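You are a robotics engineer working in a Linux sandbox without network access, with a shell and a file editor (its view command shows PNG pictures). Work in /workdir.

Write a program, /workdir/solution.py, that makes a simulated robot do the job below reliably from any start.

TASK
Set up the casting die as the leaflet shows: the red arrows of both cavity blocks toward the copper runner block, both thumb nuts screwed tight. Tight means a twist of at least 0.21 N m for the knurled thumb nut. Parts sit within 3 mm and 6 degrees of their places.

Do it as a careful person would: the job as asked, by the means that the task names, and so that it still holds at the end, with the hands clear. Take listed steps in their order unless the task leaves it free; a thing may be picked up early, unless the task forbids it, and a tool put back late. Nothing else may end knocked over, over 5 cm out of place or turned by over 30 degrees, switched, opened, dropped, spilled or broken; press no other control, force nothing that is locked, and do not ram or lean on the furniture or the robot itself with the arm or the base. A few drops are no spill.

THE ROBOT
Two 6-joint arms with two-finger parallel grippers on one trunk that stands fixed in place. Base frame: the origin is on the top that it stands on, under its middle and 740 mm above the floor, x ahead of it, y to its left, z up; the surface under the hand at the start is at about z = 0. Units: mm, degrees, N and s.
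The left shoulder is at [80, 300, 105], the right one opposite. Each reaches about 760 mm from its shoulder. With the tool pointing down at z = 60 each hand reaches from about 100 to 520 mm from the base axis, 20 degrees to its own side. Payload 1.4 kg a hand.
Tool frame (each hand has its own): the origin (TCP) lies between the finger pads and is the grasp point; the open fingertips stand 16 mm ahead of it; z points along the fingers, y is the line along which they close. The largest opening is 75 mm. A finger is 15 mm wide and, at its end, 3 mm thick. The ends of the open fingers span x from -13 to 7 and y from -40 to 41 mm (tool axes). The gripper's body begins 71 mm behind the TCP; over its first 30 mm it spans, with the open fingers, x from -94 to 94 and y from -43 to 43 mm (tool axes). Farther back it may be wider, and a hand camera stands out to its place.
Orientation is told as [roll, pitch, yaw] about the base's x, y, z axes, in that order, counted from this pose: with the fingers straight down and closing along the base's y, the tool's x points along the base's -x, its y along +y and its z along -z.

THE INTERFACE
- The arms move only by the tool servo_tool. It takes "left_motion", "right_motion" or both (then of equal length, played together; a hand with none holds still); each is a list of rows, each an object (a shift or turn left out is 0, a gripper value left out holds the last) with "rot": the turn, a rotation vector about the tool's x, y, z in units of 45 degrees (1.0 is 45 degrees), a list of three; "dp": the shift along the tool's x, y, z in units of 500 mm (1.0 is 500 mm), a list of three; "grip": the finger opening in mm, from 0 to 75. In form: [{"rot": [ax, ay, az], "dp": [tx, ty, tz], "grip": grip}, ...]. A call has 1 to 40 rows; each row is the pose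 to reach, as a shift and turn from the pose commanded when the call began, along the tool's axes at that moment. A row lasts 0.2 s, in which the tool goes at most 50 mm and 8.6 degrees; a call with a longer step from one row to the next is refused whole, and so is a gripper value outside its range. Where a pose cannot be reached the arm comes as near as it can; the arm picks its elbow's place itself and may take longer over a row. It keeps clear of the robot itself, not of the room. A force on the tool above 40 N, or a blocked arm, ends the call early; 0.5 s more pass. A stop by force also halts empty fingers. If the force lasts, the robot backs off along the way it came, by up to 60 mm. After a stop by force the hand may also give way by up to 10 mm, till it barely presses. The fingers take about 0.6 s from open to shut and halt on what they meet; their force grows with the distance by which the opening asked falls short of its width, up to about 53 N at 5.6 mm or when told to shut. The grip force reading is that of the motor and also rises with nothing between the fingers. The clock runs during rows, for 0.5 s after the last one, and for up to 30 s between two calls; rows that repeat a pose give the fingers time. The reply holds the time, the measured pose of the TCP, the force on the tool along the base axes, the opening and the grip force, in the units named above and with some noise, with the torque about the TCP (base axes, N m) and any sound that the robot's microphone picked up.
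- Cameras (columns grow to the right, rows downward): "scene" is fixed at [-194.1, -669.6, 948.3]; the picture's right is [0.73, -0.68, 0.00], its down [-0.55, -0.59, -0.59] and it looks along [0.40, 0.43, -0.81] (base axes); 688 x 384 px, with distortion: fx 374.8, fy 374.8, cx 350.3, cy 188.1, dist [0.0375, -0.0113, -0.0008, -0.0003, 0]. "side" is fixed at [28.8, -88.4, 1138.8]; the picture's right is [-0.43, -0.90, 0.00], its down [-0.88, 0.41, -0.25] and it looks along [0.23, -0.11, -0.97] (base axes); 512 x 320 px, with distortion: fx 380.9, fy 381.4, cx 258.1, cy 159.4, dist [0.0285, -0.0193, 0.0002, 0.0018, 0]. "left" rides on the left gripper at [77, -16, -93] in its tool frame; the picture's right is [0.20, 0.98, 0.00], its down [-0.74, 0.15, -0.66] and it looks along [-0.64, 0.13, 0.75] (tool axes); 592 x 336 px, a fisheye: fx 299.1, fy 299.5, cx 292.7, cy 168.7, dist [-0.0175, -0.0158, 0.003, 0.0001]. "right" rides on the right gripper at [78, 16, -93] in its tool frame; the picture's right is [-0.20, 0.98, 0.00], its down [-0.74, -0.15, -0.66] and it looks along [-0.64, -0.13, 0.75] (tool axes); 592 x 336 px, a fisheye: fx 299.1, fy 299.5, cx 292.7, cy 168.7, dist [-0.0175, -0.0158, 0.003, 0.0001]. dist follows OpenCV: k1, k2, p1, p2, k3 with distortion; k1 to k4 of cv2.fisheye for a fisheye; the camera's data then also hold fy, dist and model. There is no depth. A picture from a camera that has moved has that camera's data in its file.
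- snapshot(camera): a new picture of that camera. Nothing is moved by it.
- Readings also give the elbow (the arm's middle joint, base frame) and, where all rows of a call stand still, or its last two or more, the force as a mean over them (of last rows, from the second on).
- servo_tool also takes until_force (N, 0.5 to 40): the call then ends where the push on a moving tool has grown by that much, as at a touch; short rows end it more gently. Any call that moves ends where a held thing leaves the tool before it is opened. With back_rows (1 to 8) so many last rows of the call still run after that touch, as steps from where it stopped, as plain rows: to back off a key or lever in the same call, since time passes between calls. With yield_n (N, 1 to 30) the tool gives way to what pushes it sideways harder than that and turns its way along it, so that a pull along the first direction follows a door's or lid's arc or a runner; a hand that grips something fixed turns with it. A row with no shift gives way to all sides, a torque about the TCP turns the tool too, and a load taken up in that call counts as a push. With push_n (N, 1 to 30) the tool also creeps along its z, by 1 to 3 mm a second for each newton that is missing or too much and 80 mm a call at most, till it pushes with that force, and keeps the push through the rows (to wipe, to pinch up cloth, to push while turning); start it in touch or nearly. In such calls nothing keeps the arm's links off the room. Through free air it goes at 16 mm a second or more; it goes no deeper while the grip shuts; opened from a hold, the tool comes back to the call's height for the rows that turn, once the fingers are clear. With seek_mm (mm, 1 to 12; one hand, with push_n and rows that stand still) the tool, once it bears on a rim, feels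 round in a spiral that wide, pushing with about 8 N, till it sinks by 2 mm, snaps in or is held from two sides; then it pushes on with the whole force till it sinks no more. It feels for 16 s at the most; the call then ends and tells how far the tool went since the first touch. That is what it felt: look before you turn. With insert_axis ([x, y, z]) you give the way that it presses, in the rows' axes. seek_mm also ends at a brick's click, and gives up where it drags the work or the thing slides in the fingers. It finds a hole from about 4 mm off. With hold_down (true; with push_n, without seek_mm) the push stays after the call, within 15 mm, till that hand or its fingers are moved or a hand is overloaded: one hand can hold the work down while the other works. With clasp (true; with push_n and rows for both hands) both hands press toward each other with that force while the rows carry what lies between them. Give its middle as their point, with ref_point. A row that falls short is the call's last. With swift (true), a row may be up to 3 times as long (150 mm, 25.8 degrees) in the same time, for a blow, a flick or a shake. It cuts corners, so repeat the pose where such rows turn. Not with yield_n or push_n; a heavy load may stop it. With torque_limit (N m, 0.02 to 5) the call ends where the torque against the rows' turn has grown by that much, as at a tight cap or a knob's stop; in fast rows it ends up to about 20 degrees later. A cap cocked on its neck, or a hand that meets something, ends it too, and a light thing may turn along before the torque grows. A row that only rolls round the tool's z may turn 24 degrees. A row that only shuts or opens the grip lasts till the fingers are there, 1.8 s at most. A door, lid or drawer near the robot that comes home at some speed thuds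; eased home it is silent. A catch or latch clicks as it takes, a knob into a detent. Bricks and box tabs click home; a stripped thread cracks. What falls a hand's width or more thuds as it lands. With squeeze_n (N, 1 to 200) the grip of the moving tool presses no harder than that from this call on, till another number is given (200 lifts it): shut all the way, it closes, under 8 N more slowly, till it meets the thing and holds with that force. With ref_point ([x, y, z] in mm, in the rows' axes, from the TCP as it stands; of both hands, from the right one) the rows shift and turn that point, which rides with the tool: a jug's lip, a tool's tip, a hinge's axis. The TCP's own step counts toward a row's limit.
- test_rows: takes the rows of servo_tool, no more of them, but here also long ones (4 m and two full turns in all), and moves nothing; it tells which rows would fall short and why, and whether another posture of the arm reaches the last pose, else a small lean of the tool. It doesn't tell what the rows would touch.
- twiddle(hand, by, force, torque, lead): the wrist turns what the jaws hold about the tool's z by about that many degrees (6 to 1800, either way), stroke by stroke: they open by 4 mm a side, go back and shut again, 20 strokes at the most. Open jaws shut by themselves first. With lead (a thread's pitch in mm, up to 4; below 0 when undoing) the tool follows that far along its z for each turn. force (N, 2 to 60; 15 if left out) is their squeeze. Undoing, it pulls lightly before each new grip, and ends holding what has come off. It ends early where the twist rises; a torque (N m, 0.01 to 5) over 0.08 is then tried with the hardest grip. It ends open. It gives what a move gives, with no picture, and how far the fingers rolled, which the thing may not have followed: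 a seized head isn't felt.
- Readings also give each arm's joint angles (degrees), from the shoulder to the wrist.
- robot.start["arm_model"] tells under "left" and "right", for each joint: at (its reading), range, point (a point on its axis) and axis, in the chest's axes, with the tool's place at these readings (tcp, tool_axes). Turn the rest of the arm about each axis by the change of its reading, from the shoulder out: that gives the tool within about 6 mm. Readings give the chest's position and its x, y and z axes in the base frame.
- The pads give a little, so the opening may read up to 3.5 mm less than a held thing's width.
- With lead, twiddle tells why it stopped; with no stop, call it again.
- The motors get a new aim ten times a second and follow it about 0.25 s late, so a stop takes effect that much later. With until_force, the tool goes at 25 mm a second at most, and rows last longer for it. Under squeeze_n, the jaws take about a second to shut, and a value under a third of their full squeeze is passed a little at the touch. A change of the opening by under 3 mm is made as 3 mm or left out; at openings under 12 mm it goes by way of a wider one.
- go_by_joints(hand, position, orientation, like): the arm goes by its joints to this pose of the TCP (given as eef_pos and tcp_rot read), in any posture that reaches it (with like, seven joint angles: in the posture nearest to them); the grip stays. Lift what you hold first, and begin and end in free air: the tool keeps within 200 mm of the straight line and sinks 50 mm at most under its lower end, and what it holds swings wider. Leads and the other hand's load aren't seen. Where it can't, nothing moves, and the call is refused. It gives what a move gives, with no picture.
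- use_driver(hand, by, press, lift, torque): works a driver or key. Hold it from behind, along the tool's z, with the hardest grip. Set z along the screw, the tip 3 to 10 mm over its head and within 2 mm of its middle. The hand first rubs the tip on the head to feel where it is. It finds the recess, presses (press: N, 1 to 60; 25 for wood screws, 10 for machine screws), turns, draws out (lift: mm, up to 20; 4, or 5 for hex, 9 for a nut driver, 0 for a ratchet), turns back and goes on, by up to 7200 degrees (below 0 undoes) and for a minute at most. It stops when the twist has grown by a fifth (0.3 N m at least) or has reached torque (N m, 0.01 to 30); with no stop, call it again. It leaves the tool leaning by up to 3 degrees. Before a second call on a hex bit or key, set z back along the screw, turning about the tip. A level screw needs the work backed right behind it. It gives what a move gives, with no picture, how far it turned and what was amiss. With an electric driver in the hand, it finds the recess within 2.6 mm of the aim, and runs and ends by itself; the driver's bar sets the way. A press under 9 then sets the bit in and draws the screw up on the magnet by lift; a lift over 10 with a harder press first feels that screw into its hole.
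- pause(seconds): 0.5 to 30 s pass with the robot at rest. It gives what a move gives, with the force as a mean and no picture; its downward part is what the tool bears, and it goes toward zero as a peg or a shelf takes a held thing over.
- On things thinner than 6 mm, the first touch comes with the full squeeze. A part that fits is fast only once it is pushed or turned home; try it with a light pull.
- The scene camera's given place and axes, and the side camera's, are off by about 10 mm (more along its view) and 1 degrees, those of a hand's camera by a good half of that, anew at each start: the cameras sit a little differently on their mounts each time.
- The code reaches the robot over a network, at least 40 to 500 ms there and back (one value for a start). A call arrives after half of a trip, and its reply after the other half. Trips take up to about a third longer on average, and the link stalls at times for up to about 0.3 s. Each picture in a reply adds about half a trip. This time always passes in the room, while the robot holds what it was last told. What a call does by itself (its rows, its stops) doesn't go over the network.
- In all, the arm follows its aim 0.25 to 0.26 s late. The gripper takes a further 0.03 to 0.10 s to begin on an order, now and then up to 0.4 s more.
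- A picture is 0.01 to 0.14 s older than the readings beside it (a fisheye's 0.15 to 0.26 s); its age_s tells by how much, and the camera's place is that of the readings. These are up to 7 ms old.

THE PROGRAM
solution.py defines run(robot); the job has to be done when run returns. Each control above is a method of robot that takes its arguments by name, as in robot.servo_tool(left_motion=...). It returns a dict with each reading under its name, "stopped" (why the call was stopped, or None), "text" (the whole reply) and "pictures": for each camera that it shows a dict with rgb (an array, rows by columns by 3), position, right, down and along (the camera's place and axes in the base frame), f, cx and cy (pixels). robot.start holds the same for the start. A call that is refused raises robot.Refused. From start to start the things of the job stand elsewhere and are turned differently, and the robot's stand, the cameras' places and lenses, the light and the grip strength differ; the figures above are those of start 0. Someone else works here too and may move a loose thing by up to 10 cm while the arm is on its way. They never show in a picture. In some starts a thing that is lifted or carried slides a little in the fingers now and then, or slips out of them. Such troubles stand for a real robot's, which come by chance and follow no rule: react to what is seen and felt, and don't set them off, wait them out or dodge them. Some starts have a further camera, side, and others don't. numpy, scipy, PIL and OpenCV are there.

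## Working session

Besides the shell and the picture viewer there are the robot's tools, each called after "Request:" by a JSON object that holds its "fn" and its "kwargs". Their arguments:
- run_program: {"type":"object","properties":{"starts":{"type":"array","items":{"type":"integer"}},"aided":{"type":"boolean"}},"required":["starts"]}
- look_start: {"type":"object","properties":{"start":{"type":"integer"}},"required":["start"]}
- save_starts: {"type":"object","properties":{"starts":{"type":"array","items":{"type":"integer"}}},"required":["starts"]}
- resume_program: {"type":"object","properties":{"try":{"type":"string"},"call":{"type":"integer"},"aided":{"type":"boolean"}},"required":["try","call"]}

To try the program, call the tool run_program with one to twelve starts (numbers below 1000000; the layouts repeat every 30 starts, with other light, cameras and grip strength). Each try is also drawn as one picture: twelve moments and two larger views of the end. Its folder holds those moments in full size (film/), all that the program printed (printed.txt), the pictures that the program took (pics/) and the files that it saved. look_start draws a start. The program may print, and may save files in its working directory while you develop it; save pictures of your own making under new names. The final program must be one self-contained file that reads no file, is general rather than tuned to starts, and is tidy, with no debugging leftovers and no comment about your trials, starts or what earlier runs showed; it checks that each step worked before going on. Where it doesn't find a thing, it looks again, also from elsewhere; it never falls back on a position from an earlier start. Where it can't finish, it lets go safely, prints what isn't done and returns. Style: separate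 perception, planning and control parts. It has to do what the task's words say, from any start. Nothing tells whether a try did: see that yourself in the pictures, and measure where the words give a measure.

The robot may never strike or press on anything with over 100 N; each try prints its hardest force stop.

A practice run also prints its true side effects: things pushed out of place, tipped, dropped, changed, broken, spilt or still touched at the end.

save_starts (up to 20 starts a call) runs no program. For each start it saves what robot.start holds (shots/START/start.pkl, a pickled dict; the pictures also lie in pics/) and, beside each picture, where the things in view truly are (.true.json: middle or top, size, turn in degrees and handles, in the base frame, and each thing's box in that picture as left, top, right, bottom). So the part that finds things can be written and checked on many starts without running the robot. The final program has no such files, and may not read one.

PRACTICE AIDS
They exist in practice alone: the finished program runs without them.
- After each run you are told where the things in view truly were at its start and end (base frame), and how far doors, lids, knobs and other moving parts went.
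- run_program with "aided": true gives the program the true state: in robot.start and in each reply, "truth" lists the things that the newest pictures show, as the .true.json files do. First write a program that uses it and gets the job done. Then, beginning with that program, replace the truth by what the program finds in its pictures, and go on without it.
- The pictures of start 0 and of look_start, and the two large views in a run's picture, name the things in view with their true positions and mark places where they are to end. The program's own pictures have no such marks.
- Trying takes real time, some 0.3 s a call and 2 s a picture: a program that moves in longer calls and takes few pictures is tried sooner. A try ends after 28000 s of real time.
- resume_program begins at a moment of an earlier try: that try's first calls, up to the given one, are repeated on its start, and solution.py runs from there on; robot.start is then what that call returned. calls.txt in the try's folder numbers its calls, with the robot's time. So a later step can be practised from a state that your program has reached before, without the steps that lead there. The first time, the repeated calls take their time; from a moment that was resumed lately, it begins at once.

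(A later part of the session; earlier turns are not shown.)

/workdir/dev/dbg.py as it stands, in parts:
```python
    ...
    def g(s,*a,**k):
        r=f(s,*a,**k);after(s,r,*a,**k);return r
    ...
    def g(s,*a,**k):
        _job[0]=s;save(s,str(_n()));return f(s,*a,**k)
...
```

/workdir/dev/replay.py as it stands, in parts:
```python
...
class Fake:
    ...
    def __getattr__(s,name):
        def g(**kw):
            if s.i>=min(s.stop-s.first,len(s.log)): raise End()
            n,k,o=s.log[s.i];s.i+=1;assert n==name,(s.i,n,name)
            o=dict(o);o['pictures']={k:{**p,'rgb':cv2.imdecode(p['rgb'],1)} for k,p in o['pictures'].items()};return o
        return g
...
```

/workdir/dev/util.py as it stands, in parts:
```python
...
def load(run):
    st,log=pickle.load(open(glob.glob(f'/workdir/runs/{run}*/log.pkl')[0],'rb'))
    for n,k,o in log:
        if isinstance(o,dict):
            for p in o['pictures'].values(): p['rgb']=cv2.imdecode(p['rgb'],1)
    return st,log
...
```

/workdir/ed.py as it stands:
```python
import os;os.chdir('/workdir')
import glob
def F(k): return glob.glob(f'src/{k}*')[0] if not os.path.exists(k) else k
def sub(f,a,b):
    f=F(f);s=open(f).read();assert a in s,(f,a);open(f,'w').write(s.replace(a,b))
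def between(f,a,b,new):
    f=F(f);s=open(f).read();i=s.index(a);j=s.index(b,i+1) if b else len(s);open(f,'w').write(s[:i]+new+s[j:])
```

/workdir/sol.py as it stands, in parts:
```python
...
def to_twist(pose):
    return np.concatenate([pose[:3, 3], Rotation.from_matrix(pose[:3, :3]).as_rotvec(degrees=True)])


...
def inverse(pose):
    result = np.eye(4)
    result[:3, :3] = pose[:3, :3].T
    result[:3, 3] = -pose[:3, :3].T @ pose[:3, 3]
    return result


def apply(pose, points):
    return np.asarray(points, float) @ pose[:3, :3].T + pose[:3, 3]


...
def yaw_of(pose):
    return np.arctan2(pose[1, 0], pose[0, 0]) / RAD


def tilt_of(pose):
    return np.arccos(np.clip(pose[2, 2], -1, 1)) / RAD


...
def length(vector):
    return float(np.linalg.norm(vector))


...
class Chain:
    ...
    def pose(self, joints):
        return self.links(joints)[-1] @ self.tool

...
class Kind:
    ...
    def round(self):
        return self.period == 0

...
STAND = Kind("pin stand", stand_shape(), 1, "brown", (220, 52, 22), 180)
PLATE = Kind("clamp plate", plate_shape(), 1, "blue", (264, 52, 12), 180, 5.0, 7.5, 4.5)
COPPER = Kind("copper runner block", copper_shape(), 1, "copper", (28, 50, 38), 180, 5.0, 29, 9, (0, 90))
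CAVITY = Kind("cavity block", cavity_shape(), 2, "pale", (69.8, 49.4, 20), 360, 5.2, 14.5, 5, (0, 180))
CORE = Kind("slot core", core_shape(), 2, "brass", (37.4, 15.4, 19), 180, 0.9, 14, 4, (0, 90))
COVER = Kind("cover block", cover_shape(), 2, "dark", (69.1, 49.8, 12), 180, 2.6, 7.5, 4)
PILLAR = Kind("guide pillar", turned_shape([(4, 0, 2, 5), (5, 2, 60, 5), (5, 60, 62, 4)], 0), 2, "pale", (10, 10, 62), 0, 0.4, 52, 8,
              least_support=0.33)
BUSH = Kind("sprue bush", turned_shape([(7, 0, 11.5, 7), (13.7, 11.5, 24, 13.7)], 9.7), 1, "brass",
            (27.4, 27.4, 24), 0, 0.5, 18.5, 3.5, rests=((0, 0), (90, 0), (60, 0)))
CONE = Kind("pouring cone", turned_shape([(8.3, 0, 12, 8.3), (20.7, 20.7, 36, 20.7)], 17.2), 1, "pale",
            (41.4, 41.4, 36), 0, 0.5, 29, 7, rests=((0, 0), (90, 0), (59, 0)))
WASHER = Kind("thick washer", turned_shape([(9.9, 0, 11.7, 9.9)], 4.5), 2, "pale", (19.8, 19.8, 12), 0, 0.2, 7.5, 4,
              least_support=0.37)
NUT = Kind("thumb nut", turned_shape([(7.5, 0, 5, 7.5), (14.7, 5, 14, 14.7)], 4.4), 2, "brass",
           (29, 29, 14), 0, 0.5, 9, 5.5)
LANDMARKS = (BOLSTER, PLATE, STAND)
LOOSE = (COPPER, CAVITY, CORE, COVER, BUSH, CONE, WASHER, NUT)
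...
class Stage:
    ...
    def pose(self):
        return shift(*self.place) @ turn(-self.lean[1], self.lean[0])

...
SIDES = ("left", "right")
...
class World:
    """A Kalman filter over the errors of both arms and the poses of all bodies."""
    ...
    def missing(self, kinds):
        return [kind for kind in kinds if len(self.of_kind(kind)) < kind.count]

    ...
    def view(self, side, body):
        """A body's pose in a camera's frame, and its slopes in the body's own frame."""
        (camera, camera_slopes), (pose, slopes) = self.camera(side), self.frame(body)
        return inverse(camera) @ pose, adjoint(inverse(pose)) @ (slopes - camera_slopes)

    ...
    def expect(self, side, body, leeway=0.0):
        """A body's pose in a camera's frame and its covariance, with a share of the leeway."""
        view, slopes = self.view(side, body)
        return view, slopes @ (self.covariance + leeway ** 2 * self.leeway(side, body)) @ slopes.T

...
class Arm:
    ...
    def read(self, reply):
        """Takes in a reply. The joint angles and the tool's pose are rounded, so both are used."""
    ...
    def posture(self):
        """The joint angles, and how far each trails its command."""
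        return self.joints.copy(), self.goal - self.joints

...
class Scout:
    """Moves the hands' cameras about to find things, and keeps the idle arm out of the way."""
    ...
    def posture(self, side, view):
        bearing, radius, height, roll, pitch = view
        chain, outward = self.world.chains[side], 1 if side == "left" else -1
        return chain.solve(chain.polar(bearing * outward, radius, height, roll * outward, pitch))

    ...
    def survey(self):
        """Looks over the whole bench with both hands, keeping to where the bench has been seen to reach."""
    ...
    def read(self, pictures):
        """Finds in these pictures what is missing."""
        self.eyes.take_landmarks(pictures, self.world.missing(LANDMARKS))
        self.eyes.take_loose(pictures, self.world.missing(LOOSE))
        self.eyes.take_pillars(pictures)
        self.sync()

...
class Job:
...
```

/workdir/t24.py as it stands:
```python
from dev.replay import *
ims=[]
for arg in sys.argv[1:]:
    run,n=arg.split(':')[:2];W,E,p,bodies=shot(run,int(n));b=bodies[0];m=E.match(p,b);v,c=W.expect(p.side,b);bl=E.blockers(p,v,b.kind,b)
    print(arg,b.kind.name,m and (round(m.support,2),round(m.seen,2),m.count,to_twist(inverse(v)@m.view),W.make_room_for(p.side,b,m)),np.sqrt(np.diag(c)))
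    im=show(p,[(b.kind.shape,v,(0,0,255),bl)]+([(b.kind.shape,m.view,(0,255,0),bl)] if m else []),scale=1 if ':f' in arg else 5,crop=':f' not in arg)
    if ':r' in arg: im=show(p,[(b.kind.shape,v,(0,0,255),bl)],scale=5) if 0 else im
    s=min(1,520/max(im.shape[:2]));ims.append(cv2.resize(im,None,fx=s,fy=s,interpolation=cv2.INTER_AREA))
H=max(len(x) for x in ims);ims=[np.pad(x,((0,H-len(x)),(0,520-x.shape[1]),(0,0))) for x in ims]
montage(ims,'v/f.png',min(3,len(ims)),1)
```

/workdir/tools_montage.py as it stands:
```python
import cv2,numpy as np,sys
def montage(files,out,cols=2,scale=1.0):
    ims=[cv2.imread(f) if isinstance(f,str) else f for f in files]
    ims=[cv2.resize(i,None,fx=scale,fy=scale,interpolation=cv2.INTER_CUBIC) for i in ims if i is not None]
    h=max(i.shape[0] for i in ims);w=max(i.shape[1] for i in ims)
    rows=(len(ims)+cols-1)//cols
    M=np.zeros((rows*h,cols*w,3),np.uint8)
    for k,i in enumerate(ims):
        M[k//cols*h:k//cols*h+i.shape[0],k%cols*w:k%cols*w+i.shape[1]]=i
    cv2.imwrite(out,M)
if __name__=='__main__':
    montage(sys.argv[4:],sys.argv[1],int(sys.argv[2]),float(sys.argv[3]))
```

```bash
cd /workdir && ls runs/030_start33 | head -80 | tr '\n' ' '; python3 t24.py 030_start33:184:f 030_start33:193:f 030_start33:201:f; python3 - <<'E'
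from dev.replay import *
r=Fake('030_start33');ims=[cv2.imdecode(r.log[n-1][2]['pictures']['left']['rgb'],1)[...,::-1] for n in (186,188,190,193)]
montage(ims,'v/g.png',2,1)
E
```

```text
calls.txt ck_111.pkl ck_139.pkl ck_181.pkl ck_190.pkl ck_199.pkl ck_207.pkl ck_215.pkl ck_223.pkl ck_231.pkl ck_56.pkl ck_84.pkl ck_look101.pkl ck_look107.pkl ck_look111.pkl ck_look113.pkl ck_look115.pkl ck_look117.pkl ck_look119.pkl ck_look123.pkl ck_look127.pkl ck_look129.pkl ck_look135.pkl ck_look139.pkl ck_look142.pkl ck_look144.pkl ck_look146.pkl ck_look148.pkl ck_look153.pkl ck_look158.pkl ck_look165.pkl ck_look172.pkl ck_look177.pkl ck_look181.pkl ck_look184.pkl ck_look186.pkl ck_look188.pkl ck_look190.pkl ck_look193.pkl ck_look195.pkl ck_look197.pkl ck_look199.pkl ck_look201.pkl ck_look203.pkl ck_look205.pkl ck_look207.pkl ck_look209.pkl ck_look211.pkl ck_look213.pkl ck_look215.pkl ck_look217.pkl ck_look219.pkl ck_look221.pkl ck_look223.pkl ck_look225.pkl ck_look227.pkl ck_look229.pkl ck_look231.pkl ck_look233.pkl ck_look59.pkl ck_look61.pkl ck_look63.pkl ck_look65.pkl ck_look69.pkl ck_look73.pkl ck_look80.pkl ck_look84.pkl ck_look87.pkl ck_look89.pkl ck_look91.pkl ck_look95.pkl ck_look99.pkl ck_t184.pkl ck_t193.pkl ck_t201.pkl ck_t209.pkl ck_t217.pkl ck_t225.pkl film film.png 030_start33:184:f slot core (np.float64(0.02), 1.0, 112, array([-2.55, -0.41, -1.61,  0.03, -0.09,  0.01]), True) [9.34 4.73 7.57 1.11 1.12 1.94]
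030_start33:193:f slot core (np.float64(0.1), 1.0, 122, array([ 0.65, -9.87,  0.39,  0.38, -0.15,  0.68]), True) [2.56 2.75 2.39 0.77 0.92 1.8 ]
030_start33:201:f slot core (np.float64(0.1), 1.0, 122, array([-2.51, -7.04,  0.46,  0.09, -0.2 , -0.05]), True) [2.45 3.04 1.7  0.66 0.86 1.78]
```

View /workdir/v/g.png

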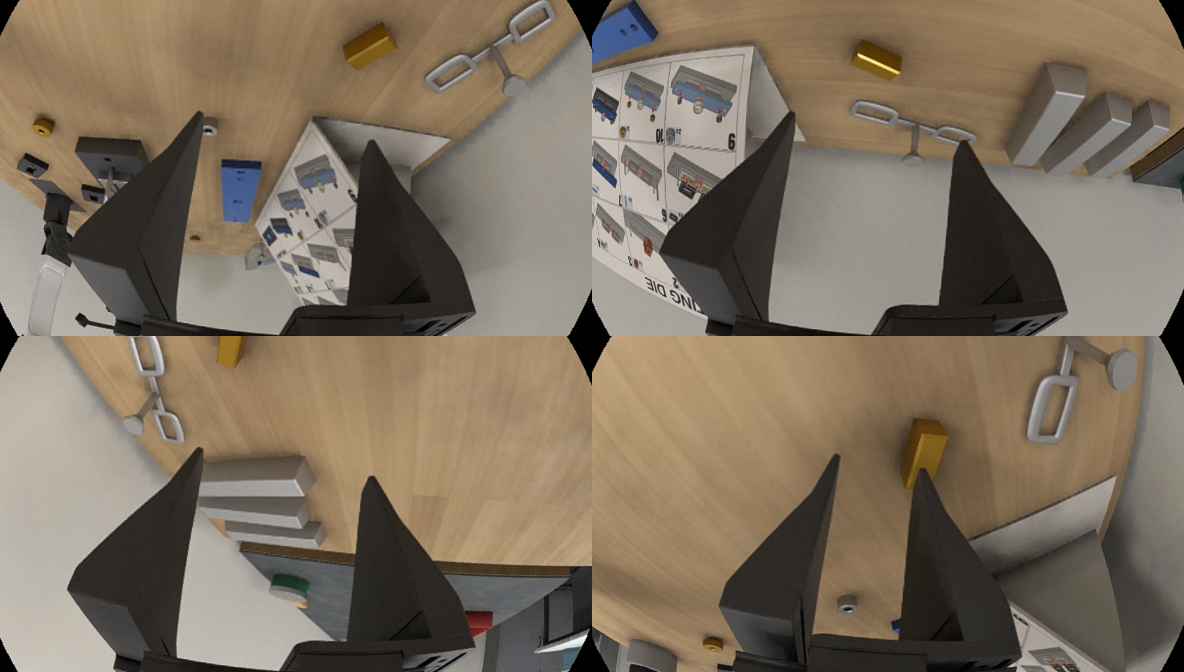

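View /workdir/v/f.png

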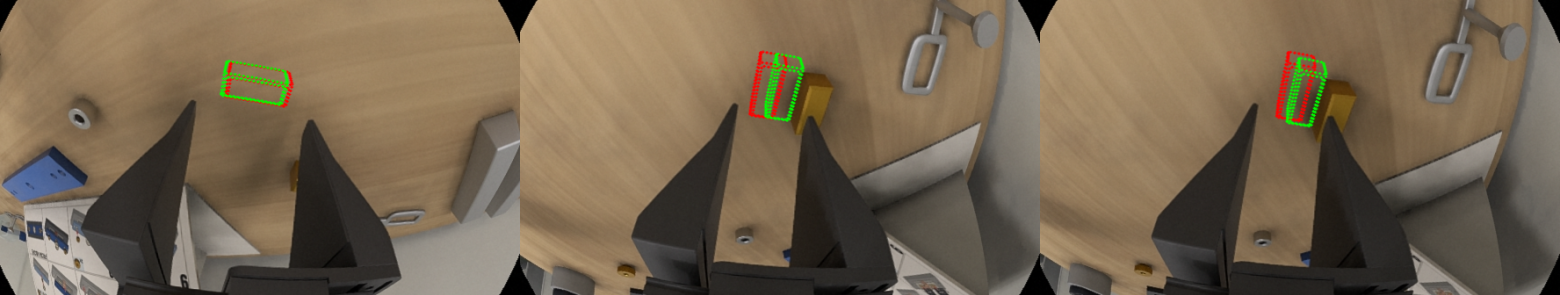

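```bash
cd /workdir && ls shots | tr '\n' ' '; cat t20.py | head -40; cat > t39.py <<'E'
from dev.replay import *
import json
def truth(start):
    T={}
    for f in glob.glob(f'shots/{start%30}/pics/*.true.json'):
        d=json.load(open(f))
        for t in (d if isinstance(d,list) else d.get('things',[])): T[t['name']]=t
    return T
if __name__=='__main__':
    run=sys.argv[1]
    for ck in sys.argv[2:]:
        r,job=at(run,ck);job=job[0] if isinstance(job,tuple) else job;W=job.world
        for side in SIDES:
            for k,s in W.errors[side].items(): print(side,k,W.mean[s],np.sqrt(np.diag(W.covariance))[s])
        for b in W.bodies: print(b.kind.name,apply(W.pose(b),b.kind.middle),round(yaw_of(W.pose(b))),round(tilt_of(W.pose(b))),b.fitted)
    for k,t in truth(int(run.split('start')[1])).items(): print(k,t.get('middle') or t.get('top'))
E
python3 t39.py 030_start33 56 181
```

```text
0 1 10 11 12 13 14 15 16 17 18 19 2 20 21 22 23 24 25 26 27 28 29 3 4 5 6 7 8 9 from t15 import *
def fake(s):
    st=pickle.load(open(f'shots/{s}/start.pkl','rb'));arms,W=setup(st)
    T={}
    for f in sorted(glob.glob(f'shots/{s}/pics/*true.json')):
        for t in json.load(open(f))['things']: T[(t['name'],tuple(t['centre']))]=t
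    for t in T.values():
        k=NAME[t['name']];pose=shift(*t['centre'])@turn(z=t['yaw'])@turn(y=t['tilt'] if t['tilt']>10 else 0)@shift(*-k.middle)
        if k is BOLSTER: pose[2,3]=0
        if k is STAND: pose[2,3]=0
        W.add(k,pose)
    if not W.of_kind(BOLSTER): W.add(BOLSTER,flat(*pickle.load(open('v/bol.pkl','rb'))[s],-90))
    if not W.of_kind(STAND) and len(W.of_kind(PILLAR))==2:
        a,b=sorted((W.pose(x)[:3,3] for x in W.of_kind(PILLAR)),key=lambda p:p[0]);d=(b-a)/length(b-a)
        W.add(STAND,flat(*(a+85*d)[:2],np.arctan2(d[1],d[0])/RAD))
    bo=W.pose(W.of_kind(BOLSTER)[0])[:3,3]
    B=Bench();d=B.cells-bo;B.wood=(abs(d[...,1])<700)&(d[...,0]<435)&(d[...,0]>-395);B.other=~B.wood
    leaf=(abs(d[...,1])<200)&(d[...,0]>225);B.wood&=~leaf;B.other|=leaf;B.top=B.wood;B.find_clutter(W);B.ahead=bo[0]+435;B.left=bo[1]+700;B.right=bo[1]-700
    parked={}
    for a in arms.values(): W.set_posture(a.side,a.chain.solve(a.chain.polar(0,170,150)),np.zeros(6))
    for s_,a in arms.items():
        ps=[a.chain.solve(a.chain.polar(v[0]*(1 if s_=='left' else -1),170,150)) for v in PARKINGS];sp=Space(W,B,s_)
        parked[s_]=max(ps,key=lambda j:sp.room(j,OPEN)[0])
    for s_ in SIDES: W.set_posture(s_,parked[s_],np.zeros(6))
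    return arms,W,B,parked
if __name__=='__main__':
  for s in map(int,sys.argv[1:]):
    arms,W,B,parked=fake(s);P=Planner(W,B,parked);out=[];t=time.time()
    for seats in leaflet():
        for i in range(7):
            free=[x for x in seats if not x.body];bodies=[b for b in W.of_kind(seats[0].kind) if not b.fitted]
            if not free or not bodies: break
            t1=time.time()
            try: m=P.next_move(bodies,free)
            except Trouble: out.append('FAIL '+seats[0].kind.name);break
            t1=time.time()-t1
            sp=Space(W,B,m.side,m.body,parked);pose=W.pose(m.body)
            q0=W.solve(m.side,shift(z=lift_for(m.body))@pose@m.grasp)
            q1=W.solve(m.side,(m.goal@shift(*m.seat.lane[0]) if m.seat else shift(z=lift_for(m.body))@m.goal)@m.spin@m.grasp)
            r=sp.route(q0,q1,m.width,(m.body.kind.shape,inverse(m.grasp))) if q0 is not None and q1 is not None else None
left offset [-2.23 -1.42 -0.98  1.86  2.87 -7.72] [2.4  1.57 1.47 1.62 1.2  2.02]
left base [-1.75  0.62  2.72 -0.14 -0.94  0.45] [3.87 3.95 5.27 1.18 1.17 1.82]
left mount [ 1.87  1.52  2.77 -0.76  0.57  0.47] [1.49 1.04 0.84 0.36 0.53 0.49]
left backlash [-0.15 -0.02  0.   -0.03 -0.1  -0.21] [0.08 0.04 0.04 0.08 0.1  0.16]
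left sag [0.   0.8  0.43 3.88 4.74 4.  ] [0.02 0.99 1.   3.95 3.99 4.  ]
left play [ 0.   -0.   -0.   -0.    0.02 -0.  ] [0.06 0.03 0.03 0.07 0.09 0.13]
right offset [-0.78 -0.23 -1.    0.6  -0.64 -1.13] [1.81 0.14 0.62 0.54 0.05 0.53]
right base [-0.24  0.09 -5.    0.   -0.48 -0.2 ] [2.3  2.57 2.31 0.03 0.06 1.77]
right mount [ 2.01 -4.24 -0.81 -0.73  0.4  -0.1 ] [1.16 0.56 0.63 0.04 0.35 0.4 ]
right backlash [ 0.01 -0.02  0.05  0.05 -0.   -0.09] [0.05 0.03 0.03 0.04 0.05 0.08]
right sag [0.   1.21 0.16 1.87 8.81 3.84] [0.02 0.36 0.91 1.88 2.59 4.  ]
right play [ 0.   -0.   -0.01 -0.01  0.01 -0.  ] [0.06 0.03 0.03 0.07 0.07 0.13]
clamp plate [ 465.74 -196.54    6.04] 92 0 False
bolster [ 287.1  -163.05   11.06] 89 0 False
pin stand [ 205.42 -593.34   10.86] 162 0 False
thumb nut [ 364.98 -548.3     7.01] 0 0 False
copper runner block [234.11  81.98  19.  ] 83 0 False
cover block [ 184.32 -238.44    6.01] 69 0 False
thumb nut [201.84   5.51   7.  ] 0 0 False
pouring cone [ 186.84 -537.96   18.07] 0 0 False
thick washer [ 327.14 -409.31    6.01] 0 0 False
thick washer [420.02  19.05   5.99] 0 0 False
cover block [  94.31 -125.17    6.02] 40 0 False
cavity block [ 248.96 -443.05    9.89] 171 0 False
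sprue bush [ 225.92 -654.47   13.67] -108 90 False
cavity block [339.19  67.49  10.  ] -139 0 False
slot core [ 245.4  -699.52    9.53] 91 0 False
slot core [462.9  188.05   9.5 ] 49 0 False
guide pillar [ 124.52 -566.85   34.52] 162 0 False
guide pillar [ 172.4  -582.55   34.44] 162 1 False
left offset [-2.23 -1.42 -0.98  1.86  2.87 -7.72] [2.4  1.57 1.47 1.62 1.2  2.02]
left base [-1.75  0.62  2.72 -0.14 -0.94  0.45] [3.87 3.95 5.27 1.18 1.17 1.82]
left mount [ 1.87  1.52  2.77 -0.76  0.57  0.47] [1.49 1.04 0.84 0.36 0.53 0.49]
left backlash [-0.15 -0.02  0.   -0.03 -0.1  -0.21] [0.08 0.04 0.04 0.08 0.1  0.16]
left sag [0.   0.8  0.43 3.88 4.74 4.  ] [0.02 0.99 1.   3.95 3.99 4.  ]
left play [ 0.   -0.   -0.   -0.    0.01 -0.  ] [0.06 0.03 0.03 0.07 0.09 0.13]
right offset [-0.54 -0.31  0.18 -0.32 -0.61 -0.79] [1.8  0.07 0.13 0.06 0.03 0.17]
right base [-0.49 -0.16 -1.3   0.03 -0.45 -0.35] [2.3  2.57 0.46 0.02 0.04 1.76]
right mount [ 1.38 -3.82 -1.11 -0.73  0.57 -0.29] [0.37 0.24 0.26 0.02 0.12 0.13]
right backlash [ 0.1  -0.02  0.02  0.04  0.   -0.06] [0.02 0.02 0.02 0.03 0.04 0.05]
right sag [ 0.    1.38 -0.68  6.51  8.25  4.4 ] [0.02 0.14 0.49 0.83 1.66 3.96]
right play [ 0.03 -0.03  0.01  0.06  0.05 -0.01] [0.03 0.02 0.02 0.03 0.04 0.05]
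clamp plate [ 465.87 -196.54    6.01] 92 0 False
bolster [ 287.13 -163.02   11.17] 89 0 False
pin stand [ 205.62 -593.38   10.84] 162 0 False
thumb nut [ 365.09 -548.21    7.  ] 0 0 False
copper runner block [ 287.47 -162.79   28.23] 89 0 True
cover block [ 184.41 -238.31    5.98] 69 0 False
thumb nut [202.02   5.49   7.12] 0 0 False
pouring cone [ 187.05 -538.02   18.08] 0 0 False
thick washer [ 327.24 -409.26    6.02] 0 0 False
thick washer [420.11  19.14   5.98] 0 0 False
cover block [  94.17 -125.12    6.06] 40 0 False
cavity block [ 286.49 -212.5    25.8 ] 90 0 True
sprue bush [ 226.02 -654.51   13.64] -107 90 False
cavity block [ 288.14 -113.57   26.08] -91 0 True
slot core [ 286.84 -211.97   37.76] -91 0 True
slot core [462.9  188.05   9.5 ] 49 0 False
guide pillar [ 124.68 -567.01   34.55] 162 0 False
guide pillar [ 172.59 -582.65   34.48] 162 1 False
copper runner block None
cavity block None
slot core None
cover block None
thick washer None
guide pillar None
clamp plate None
sprue bush None
pouring cone None
knurled thumb nut None
```

```bash
cd /workdir && cat > t39.py <<'E'
from dev.replay import *
import json
NAME={'copper runner block':COPPER,'cavity block':CAVITY,'slot core':CORE,'cover block':COVER,'thick washer':WASHER,'guide pillar':PILLAR,'clamp plate':PLATE,'sprue bush':BUSH,'pouring cone':CONE,'knurled thumb nut':NUT,'pin stand':STAND}
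def truth(start):
    T={}
    for f in glob.glob(f'/workdir/shots/{start%30}/pics/*.true.json'):
        for t in json.load(open(f))['things']: T[(t['name'],tuple(t['centre']))]=t
    return list(T.values())
def report(W,start,errs=True):
    T=truth(start)
    for side in SIDES if errs else ():
        for k in ('offset','base','mount'): s=W.errors[side][k];print(side,k,W.mean[s],np.sqrt(np.diag(W.covariance))[s])
    for b in W.bodies:
        m=apply(W.pose(b),b.kind.middle);c=[t['centre'] for t in T if NAME.get(t['name']) is b.kind or b.kind.name in t['name']]
        d=min((m-x for x in c),key=length,default=None)
        print(' ',b.kind.name,m,round(yaw_of(W.pose(b))),round(tilt_of(W.pose(b))),'F' if b.fitted else d)
    print('missing',[k.name for k in W.missing(LANDMARKS+LOOSE+(PILLAR,))])
if __name__=='__main__':
    run=sys.argv[1]
    for ck in sys.argv[2:]:
        r,job=at(run,ck);job=job[0] if isinstance(job,tuple) else job;report(job.world,int(run.split('start')[1]))
E
python3 t39.py 030_start33 56 190 231| grep -v "^right\|cav\|cov\|nut\|pill"; python3 - <<'E'
from dev.replay import *
r=Fake('030_start33');ims=[cv2.imdecode(o['pictures']['left']['rgb'],1)[...,::-1] for n,k,o in r.log[:56] if n=='snapshot' and 'left' in o['pictures']]
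montage(ims,'v/g.png',4,.7)
E
```

```text
left offset [-2.23 -1.42 -0.98  1.86  2.87 -7.72] [2.4  1.57 1.47 1.62 1.2  2.02]
left base [-1.75  0.62  2.72 -0.14 -0.94  0.45] [3.87 3.95 5.27 1.18 1.17 1.82]
left mount [ 1.87  1.52  2.77 -0.76  0.57  0.47] [1.49 1.04 0.84 0.36 0.53 0.49]
  clamp plate [ 465.74 -196.54    6.04] 92 0 [ 1.74 -5.54  0.04]
  bolster [ 287.1  -163.05   11.06] 89 0 None
  pin stand [ 205.42 -593.34   10.86] 162 0 None
  copper runner block [234.11  81.98  19.  ] 83 0 [ 5.11 -3.02 -0.  ]
  pouring cone [ 186.84 -537.96   18.07] 0 0 [-2.16  0.04 -0.93]
  thick washer [ 327.14 -409.31    6.01] 0 0 [-0.86 -3.31  0.01]
  thick washer [420.02  19.05   5.99] 0 0 [ 4.02 -4.95 -0.01]
  sprue bush [ 225.92 -654.47   13.67] -108 90 [-4.08 -1.47 -0.33]
  slot core [ 245.4  -699.52    9.53] 91 0 [-5.6  -2.52 -0.47]
  slot core [462.9  188.05   9.5 ] 49 0 [-67.1   26.05  -0.5 ]
missing []
left offset [-2.29 -0.71 -1.45  1.6   2.8  -7.89] [2.09 1.38 1.39 1.36 1.16 1.68]
left base [-1.45  0.64  3.51  0.16 -0.63  0.5 ] [3.75 3.93 5.13 1.1  1.13 1.8 ]
left mount [ 2.05  1.32  2.75 -0.86  0.47  0.43] [1.43 0.98 0.84 0.32 0.5  0.48]
  clamp plate [ 465.87 -196.54    6.01] 92 0 [ 1.87 -5.54  0.01]
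  bolster [ 287.13 -163.02   11.17] 89 0 None
  pin stand [ 205.62 -593.38   10.84] 162 0 None
  copper runner block [ 287.47 -162.79   28.23] 89 0 F
  pouring cone [ 187.05 -538.02   18.08] 0 0 [-1.95 -0.02 -0.92]
  thick washer [ 327.24 -409.26    6.02] 0 0 [-0.76 -3.26  0.02]
  thick washer [420.11  19.14   5.98] 0 0 [ 4.11 -4.86 -0.02]
  sprue bush [ 226.02 -654.51   13.64] -107 90 [-3.98 -1.51 -0.36]
  slot core [ 286.84 -211.97   37.76] -91 0 F
  slot core [518.26 216.52   9.5 ] 48 0 [-11.74  54.52  -0.5 ]
missing []
left offset [-1.98 -0.31 -2.03  1.96  3.18 -7.8 ] [1.93 1.31 1.32 1.17 1.   1.31]
left base [-1.06  0.85  5.04 -0.1  -0.36  0.37] [3.37 3.89 4.94 0.98 1.09 1.79]
left mount [ 2.16  1.38  2.77 -0.85  0.43  0.4 ] [1.38 0.94 0.83 0.29 0.46 0.48]
  clamp plate [ 465.87 -196.54    6.01] 92 0 [ 1.87 -5.54  0.01]
  bolster [ 287.13 -163.02   11.17] 89 0 None
  pin stand [ 205.62 -593.38   10.84] 162 0 None
  copper runner block [ 287.47 -162.79   28.23] 89 0 F
  pouring cone [ 187.05 -538.02   18.08] 0 0 [-1.95 -0.02 -0.92]
  thick washer [ 327.24 -409.26    6.02] 0 0 [-0.76 -3.26  0.02]
  thick washer [420.11  19.14   5.98] 0 0 [ 4.11 -4.86 -0.02]
  sprue bush [ 226.02 -654.51   13.64] -107 90 [-3.98 -1.51 -0.36]
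  slot core [ 286.84 -211.97   37.76] -91 0 F
  slot core [523.05 217.23   9.5 ] 49 0 [-6.95 55.23 -0.5 ]
missing []
```

View /workdir/v/g.png

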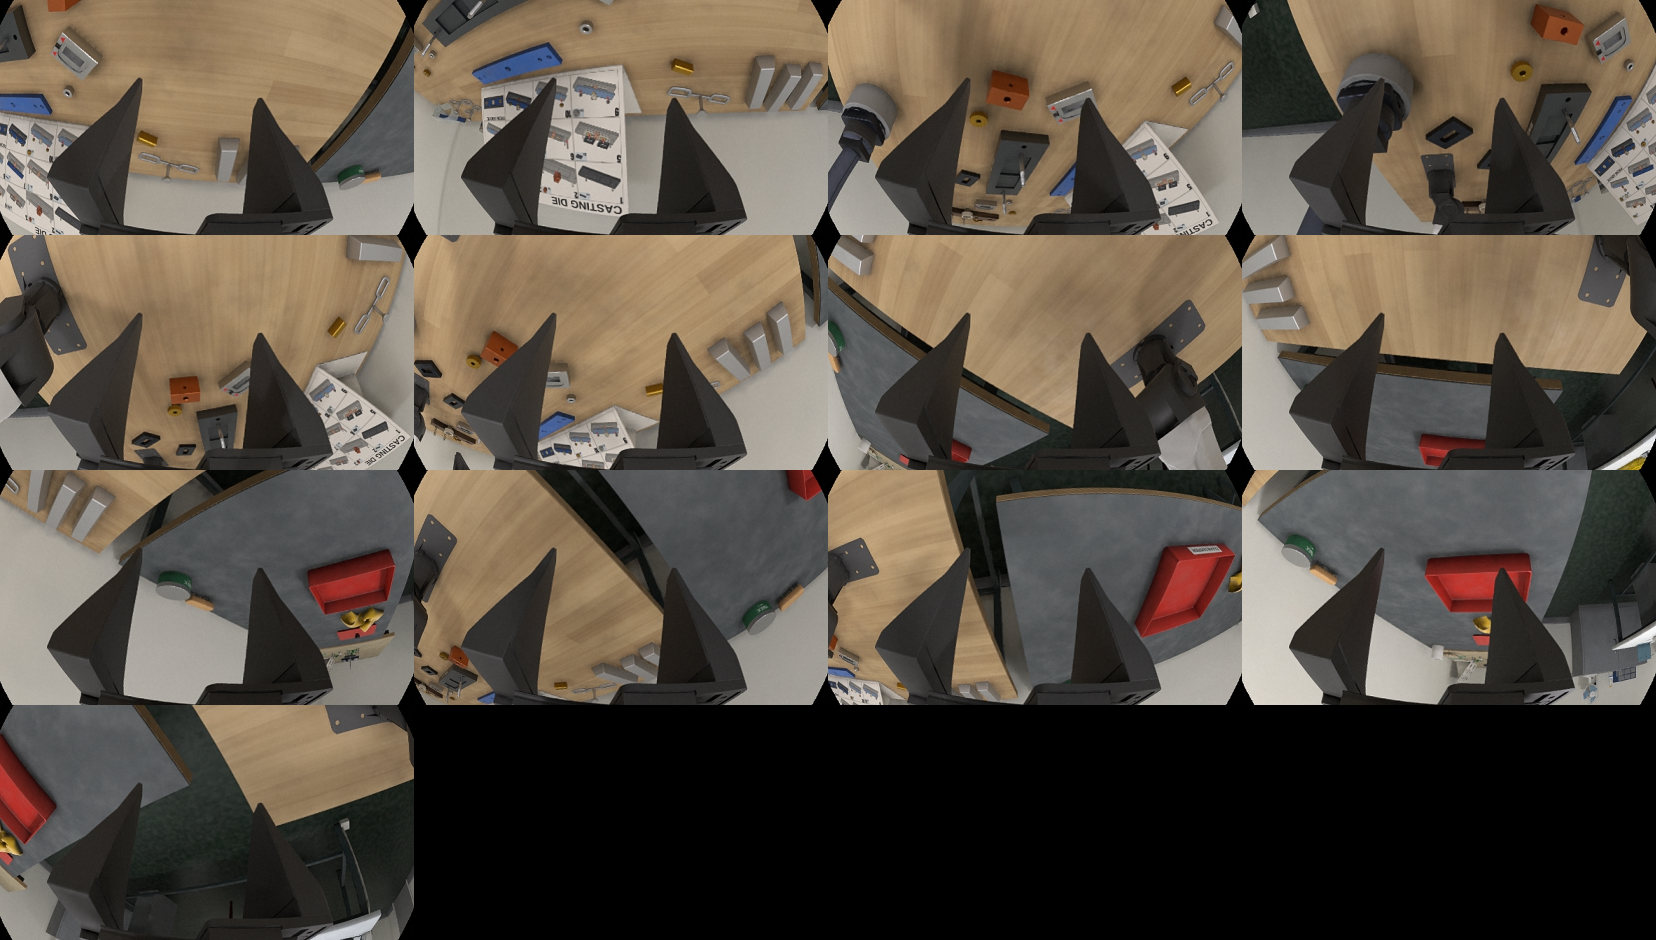

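```bash
cd /workdir && cat > t40.py <<'E'
from t39 import *
import time
def pictures_of(run):
    """job before reading, and the survey's pictures"""
    r=Fake(run);G['_R'][0]=r;job=Job(r);got=[]
    class Got(BaseException): pass
    def rd(s,p): got.extend(p);raise Got()
    old=Scout.read;Scout.read=rd
    try: job.scout.survey()
    except Got: pass
    finally: Scout.read=old
    return job,got
if __name__=='__main__':
    run=sys.argv[1];job,pics=pictures_of(run);W=job.world
    ab=World.absorb
    def absorb(s,side,body,m):
        v,c=s.expect(side,body);d=to_twist(inverse(v)@m.view);ok=ab(s,side,body,m)
        if side==sys.argv[2]: print(side,[i for i,p in enumerate(pics) if np.allclose(p.posture[0],s.postures[side][0]) and p.side==side],body.kind.name,round(m.support,2),round(m.seen,2),round(length(m.view[:3,3])),d,ok,s.mean[s.errors[side]['offset']])
        return ok
    World.absorb=absorb
    job.scout.read(pics);report(W,int(run.split('start')[1]))
E
python3 t40.py 030_start33 left
```

```text
Traceback (most recent call last):
  File "/workdir/t40.py", line 14, in <module>
    run=sys.argv[1];job,pics=pictures_of(run);W=job.world
                             ~~~~~~~~~~~^^^^^
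  File "/workdir/t40.py", line 9, in pictures_of
    try: job.scout.survey()
         ~~~~~~~~~~~~~~~~^^
  File "sol", line 2311, in survey
  File "sol", line 1860, in travel
  File "sol", line 1848, in play_any
  File "sol", line 1848, in <genexpr>
  File "sol", line 1818, in falls_short
  File "/workdir/dev/replay.py", line 17, in g
    n,k,o=s.log[s.i];s.i+=1;assert n==name,(s.i,n,name)
                                   ^^^^^^^
AssertionError: (9, 'servo_tool', 'test_rows')
```

```bash
cd /workdir && python3 - <<'E'
from ed import *
sub('dev/replay.py','''        def g(**kw):
''','''        def g(**kw):
            if name=='test_rows' and (s.i>=len(s.log) or s.log[s.i][0]!=name): return {'text':'every row is in reach'}
            while name!='test_rows' and s.i<len(s.log) and s.log[s.i][0]=='test_rows': s.i+=1
''')
E
python3 t40.py 030_start33 left
```

```text
left [5] slot core 0.7 0.64 387 [ 0.56 -7.67 -5.66 -1.54  2.93  5.87] True [ 0.81 -0.54 -0.54  1.18  2.93 -1.87]
left offset [ 0.81 -0.54 -0.54  1.18  2.93 -1.87] [2.81 1.77 1.6  2.1  2.12 4.17]
left base [-0.13  0.11  1.68  0.23 -0.38 -0.2 ] [3.97 3.97 5.56 1.34 1.3  1.87]
left mount [ 2.48  2.32  2.6  -0.3   0.3   0.3 ] [1.66 1.32 0.86 0.57 0.64 0.52]
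right offset [-0.7  -0.39 -0.58  0.22 -0.64 -1.14] [1.82 0.23 0.79 0.7  0.1  0.53]
right base [-0.17  0.14 -3.32 -0.   -0.41 -0.28] [2.31 2.58 3.09 0.05 0.1  1.78]
right mount [ 1.95 -4.32 -0.81 -0.76  0.41 -0.08] [1.17 0.58 0.66 0.06 0.35 0.4 ]
  clamp plate [ 465.95 -196.62    6.02] 92 0 [ 1.95 -5.62  0.02]
  bolster [ 287.29 -163.07   11.01] 89 0 None
  pin stand [ 205.4  -593.14   11.01] 162 0 None
  thumb nut [ 364.52 -548.59    7.  ] 0 0 [-3.48 -4.59  0.  ]
  copper runner block [233.2   82.49  19.  ] 83 0 [ 4.2  -2.51 -0.  ]
  cover block [ 184.35 -238.48    6.  ] 69 0 [ 1.35 -1.48 -0.  ]
  thumb nut [201.29   5.72   7.  ] 0 0 [ 3.29 -1.28  0.  ]
  pouring cone [ 186.18 -537.74   18.  ] 0 0 [-2.82  0.26 -1.  ]
  thick washer [ 327.03 -409.83    6.  ] 0 0 [-0.97 -3.83 -0.  ]
  thick washer [420.36  19.01   6.  ] 0 0 [ 4.36 -4.99 -0.  ]
  cover block [  94.76 -124.94    6.01] 40 0 [2.76 0.06 0.01]
  cavity block [ 249.02 -443.27   10.  ] 171 0 [-0.98 -2.27 -0.  ]
  sprue bush [ 227.4  -654.65   13.7 ] -107 90 [-2.6  -1.65 -0.3 ]
  cavity block [339.44  67.76  10.  ] 41 0 [ 5.44 -4.24 -0.  ]
  slot core [ 244.89 -700.04    9.5 ] 91 0 [-6.11 -3.04 -0.5 ]
  slot core [452.77 191.24   9.5 ] 51 0 [-77.23  29.24  -0.5 ]
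  guide pillar [ 124.64 -566.48   34.87] 162 0 [-3.36 -0.48 -0.13]
  guide pillar [ 172.12 -582.16   34.95] 162 0 [-2.88 -1.16 -0.05]
missing []
```

```bash
cd /workdir && cat > t41.py <<'E'
from t39 import *
for d in sorted(glob.glob('runs/0[23]*')):
    cks=sorted(int(f.split('_')[-1][:-4]) for f in glob.glob(f'{d}/ck_[0-9]*.pkl'))
    if not cks: continue
    try: r,job=at(d[5:],cks[-1])
    except Exception as e: continue
    W=job.world
    for side in SIDES:
        s=W.errors[side]['offset'];sd=np.sqrt(np.diag(W.covariance))[s];m=W.mean
        print(d[5:],side[0],m[s],'pitch',round(m[s][1:4].sum(),1),'sd',sd[[1,4,5]],'base',m[W.errors[side]['base']][2:5],'mount',m[W.errors[side]['mount']])
E
python3 t41.py | tail -32
```

```text
028_start0 l [ 0.11  0.61  0.1   3.1  -1.06 -2.51] pitch 3.8 sd [0.13 0.05 0.24] base [-2.1   0.18 -1.39] mount [-3.03  1.84 21.57 -0.17  0.74 -0.25]
028_start0 r [ 1.08  0.01  0.71  0.77 -1.2   0.98] pitch 1.5 sd [0.07 0.03 0.18] base [-2.45 -0.04 -1.05] mount [ 4.47  4.03  4.72 -0.24 -0.   -0.19]
028_start1 l [ 1.49 -0.33  0.06 -1.77  1.67 -0.14] pitch -2.0 sd [0.11 0.04 0.18] base [-0.25  0.   -0.63] mount [ 2.03  4.81 11.02 -0.44 -0.22 -0.46]
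028_start1 r [ 0.19 -0.02  0.81 -2.58  0.35  3.79] pitch -1.8 sd [0.07 0.03 0.13] base [ 1.37 -0.05 -0.95] mount [ 1.5   0.76  4.39 -0.24  0.68 -0.59]
028_start2 l [-1.52  0.07  0.26  1.86  0.54 -1.1 ] pitch 2.2 sd [0.16 0.05 0.24] base [-2.33  0.3  -1.  ] mount [ 3.51 -3.65  8.05 -0.22  0.25  0.18]
028_start2 r [ 1.68 -0.37  0.77 -3.79 -0.86 -2.01] pitch -3.4 sd [0.08 0.03 0.18] base [ 0.23 -0.14 -0.7 ] mount [ 4.98  2.78 -3.7   0.14 -0.2  -0.1 ]
028_start5 l [-0.04  0.48 -0.43  1.8  -0.11 -3.35] pitch 1.8 sd [0.32 0.14 0.57] base [-3.84 -0.11 -1.41] mount [ 3.5   1.3  -8.86  0.7   0.16  0.2 ]
028_start5 r [-0.6   0.11  0.17  1.86 -2.58  4.07] pitch 2.1 sd [0.05 0.02 0.1 ] base [-3.33 -0.35 -0.96] mount [-3.71  6.82  0.76 -0.24  0.12  0.1 ]
030_start30 l [-0.13  0.58  0.11  3.01 -1.01 -2.61] pitch 3.7 sd [0.14 0.08 0.28] base [-3.53  0.15 -1.41] mount [-7.36 -2.19  3.32 -0.56  0.4  -0.56]
030_start30 r [ 1.32  0.14  0.57  0.74 -1.19  0.82] pitch 1.5 sd [0.06 0.02 0.12] base [-1.42 -0.05 -1.1 ] mount [-3.92  7.35 -6.32  0.25  0.17  0.08]
030_start32 l [-1.78  0.44  0.01  1.97  0.48 -0.9 ] pitch 2.4 sd [0.19 0.06 0.26] base [-2.92  0.24 -1.08] mount [ 1.2  -0.42 -0.94  0.07  0.21 -0.92]
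030_start32 r [ 1.75 -0.32  0.9  -3.93 -0.83 -2.19] pitch -3.3 sd [0.06 0.02 0.12] base [ 1.   -0.09 -0.72] mount [ 1.46  0.37 -7.77 -0.11 -0.22 -0.46]
030_start33 l [-1.98 -0.31 -2.03  1.96  3.18 -7.8 ] pitch -0.4 sd [1.31 1.   1.31] base [ 5.04 -0.1  -0.36] mount [ 2.16  1.38  2.77 -0.85  0.43  0.4 ]
030_start33 r [-0.54 -0.31  0.18 -0.32 -0.61 -0.79] pitch -0.4 sd [0.07 0.03 0.17] base [-1.3   0.03 -0.45] mount [ 1.38 -3.82 -1.11 -0.73  0.57 -0.29]
030_start34 l [-0.26  0.87 -0.12 -0.32 -1.79  1.99] pitch 0.4 sd [0.17 0.07 0.55] base [-0.77  0.29 -1.66] mount [ 2.6   4.46 17.1  -0.22  0.12 -0.25]
030_start34 r [ 1.31  0.22  0.3  -1.41  0.99 -0.22] pitch -0.9 sd [0.05 0.02 0.11] base [ 0.17  0.   -1.05] mount [-0.83  2.06  1.14  0.49  0.3  -0.21]
030_start38 l [ 1.2  -0.1   0.27  0.92 -0.65 -1.45] pitch 1.1 sd [0.06 0.02 0.11] base [-1.62  0.08 -0.57] mount [-2.57  1.11 -8.52 -0.3   0.27 -0.35]
030_start38 r [-0.38 -0.35  0.5   3.54  0.07  1.33] pitch 3.7 sd [0.16 0.06 0.27] base [-2.63  0.03 -0.6 ] mount [-0.22  2.66 -5.73  0.24 -0.07 -0.3 ]
030_start40 l [ 0.46  0.12  0.41 -0.33  0.07 -2.5 ] pitch 0.2 sd [0.19 0.06 0.33] base [ 2.54  0.07 -1.06] mount [-0.78  1.15  1.93 -0.03  0.55 -0.31]
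030_start40 r [ 0.43 -0.35  0.74  0.6  -0.75 -3.92] pitch 1.0 sd [0.08 0.04 0.21] base [-0.34 -0.1  -0.57] mount [-0.31  3.03 -5.84  0.15  0.39 -0.48]
030_start44 l [-1.57  0.42  0.12 -0.17 -3.37  2.49] pitch 0.4 sd [0.39 0.12 0.55] base [-1.83  0.27 -1.64] mount [ 0.68 -3.39 -3.95 -0.56  0.06 -0.3 ]
030_start44 r [ 0.45 -0.04  0.39 -4.47  1.   -1.01] pitch -4.1 sd [0.07 0.03 0.15] base [ 0.25  0.12 -0.85] mount [ 8.4  -0.66 -1.41 -0.43 -0.32 -0.61]
030_start48 l [-1.63  0.53 -0.11  1.47 -1.71 -1.98] pitch 1.9 sd [0.21 0.07 0.34] base [-1.69  0.08 -0.88] mount [-4.15 -4.63  4.92  0.01 -0.27 -0.75]
030_start48 r [ 1.72  0.44  0.24 -2.95  0.57  1.6 ] pitch -2.3 sd [0.06 0.02 0.11] base [ 0.03  0.22 -1.11] mount [-4.26  2.32 -4.15  0.11 -0.    0.05]
030_start52 l [ 1.9   0.53  0.22  0.55  0.65 -0.52] pitch 1.3 sd [0.07 0.03 0.13] base [-1.74 -0.01 -1.36] mount [ 0.32  2.61  5.08 -0.35  0.08 -0.56]
030_start52 r [ 0.39  0.05 -0.25  1.38  0.36 -2.44] pitch 1.2 sd [0.1  0.03 0.17] base [-3.95 -0.04 -0.77] mount [ 4.65 -3.43 -8.64 -0.32 -0.3  -0.12]
030_start53 l [ 0.07  0.24  0.05  2.3  -0.41  1.75] pitch 2.6 sd [0.11 0.04 0.24] base [-1.26 -0.03 -0.98] mount [-3.63  2.55  1.33 -0.   -0.15 -0.24]
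030_start53 r [ 1.52 -0.05  0.51 -0.33  1.02 -0.25] pitch 0.1 sd [0.11 0.04 0.24] base [-0.52  0.06 -1.1 ] mount [-1.06 -0.07  2.93  0.19 -0.56  0.38]
030_start56 l [-0.35  0.25 -0.11 -0.78 -1.98  1.91] pitch -0.6 sd [0.1  0.04 0.16] base [-0.34  0.29 -0.88] mount [ 5.5   2.95 -3.08 -0.6   0.08  0.06]
030_start56 r [ 1.72 -0.18  0.92 -3.85  2.06  0.06] pitch -3.1 sd [0.07 0.03 0.14] base [ 1.01  0.39 -0.94] mount [-0.37 -1.93 -5.06  0.43  0.36  0.08]
030_start59 l [ 1.28 -0.24  0.23  1.01 -0.09 -5.08] pitch 1.0 sd [0.05 0.02 0.12] base [-2.06  0.07 -0.73] mount [-0.73 -3.43 -4.51  0.34  1.26  0.7 ]
030_start59 r [-0.04 -0.42  0.77  1.34 -2.3  -3.4 ] pitch 1.7 sd [0.1  0.03 0.19] base [-3.2  -0.06 -0.93] mount [ 5.93  7.51 -5.42  0.33 -0.47  0.41]
```

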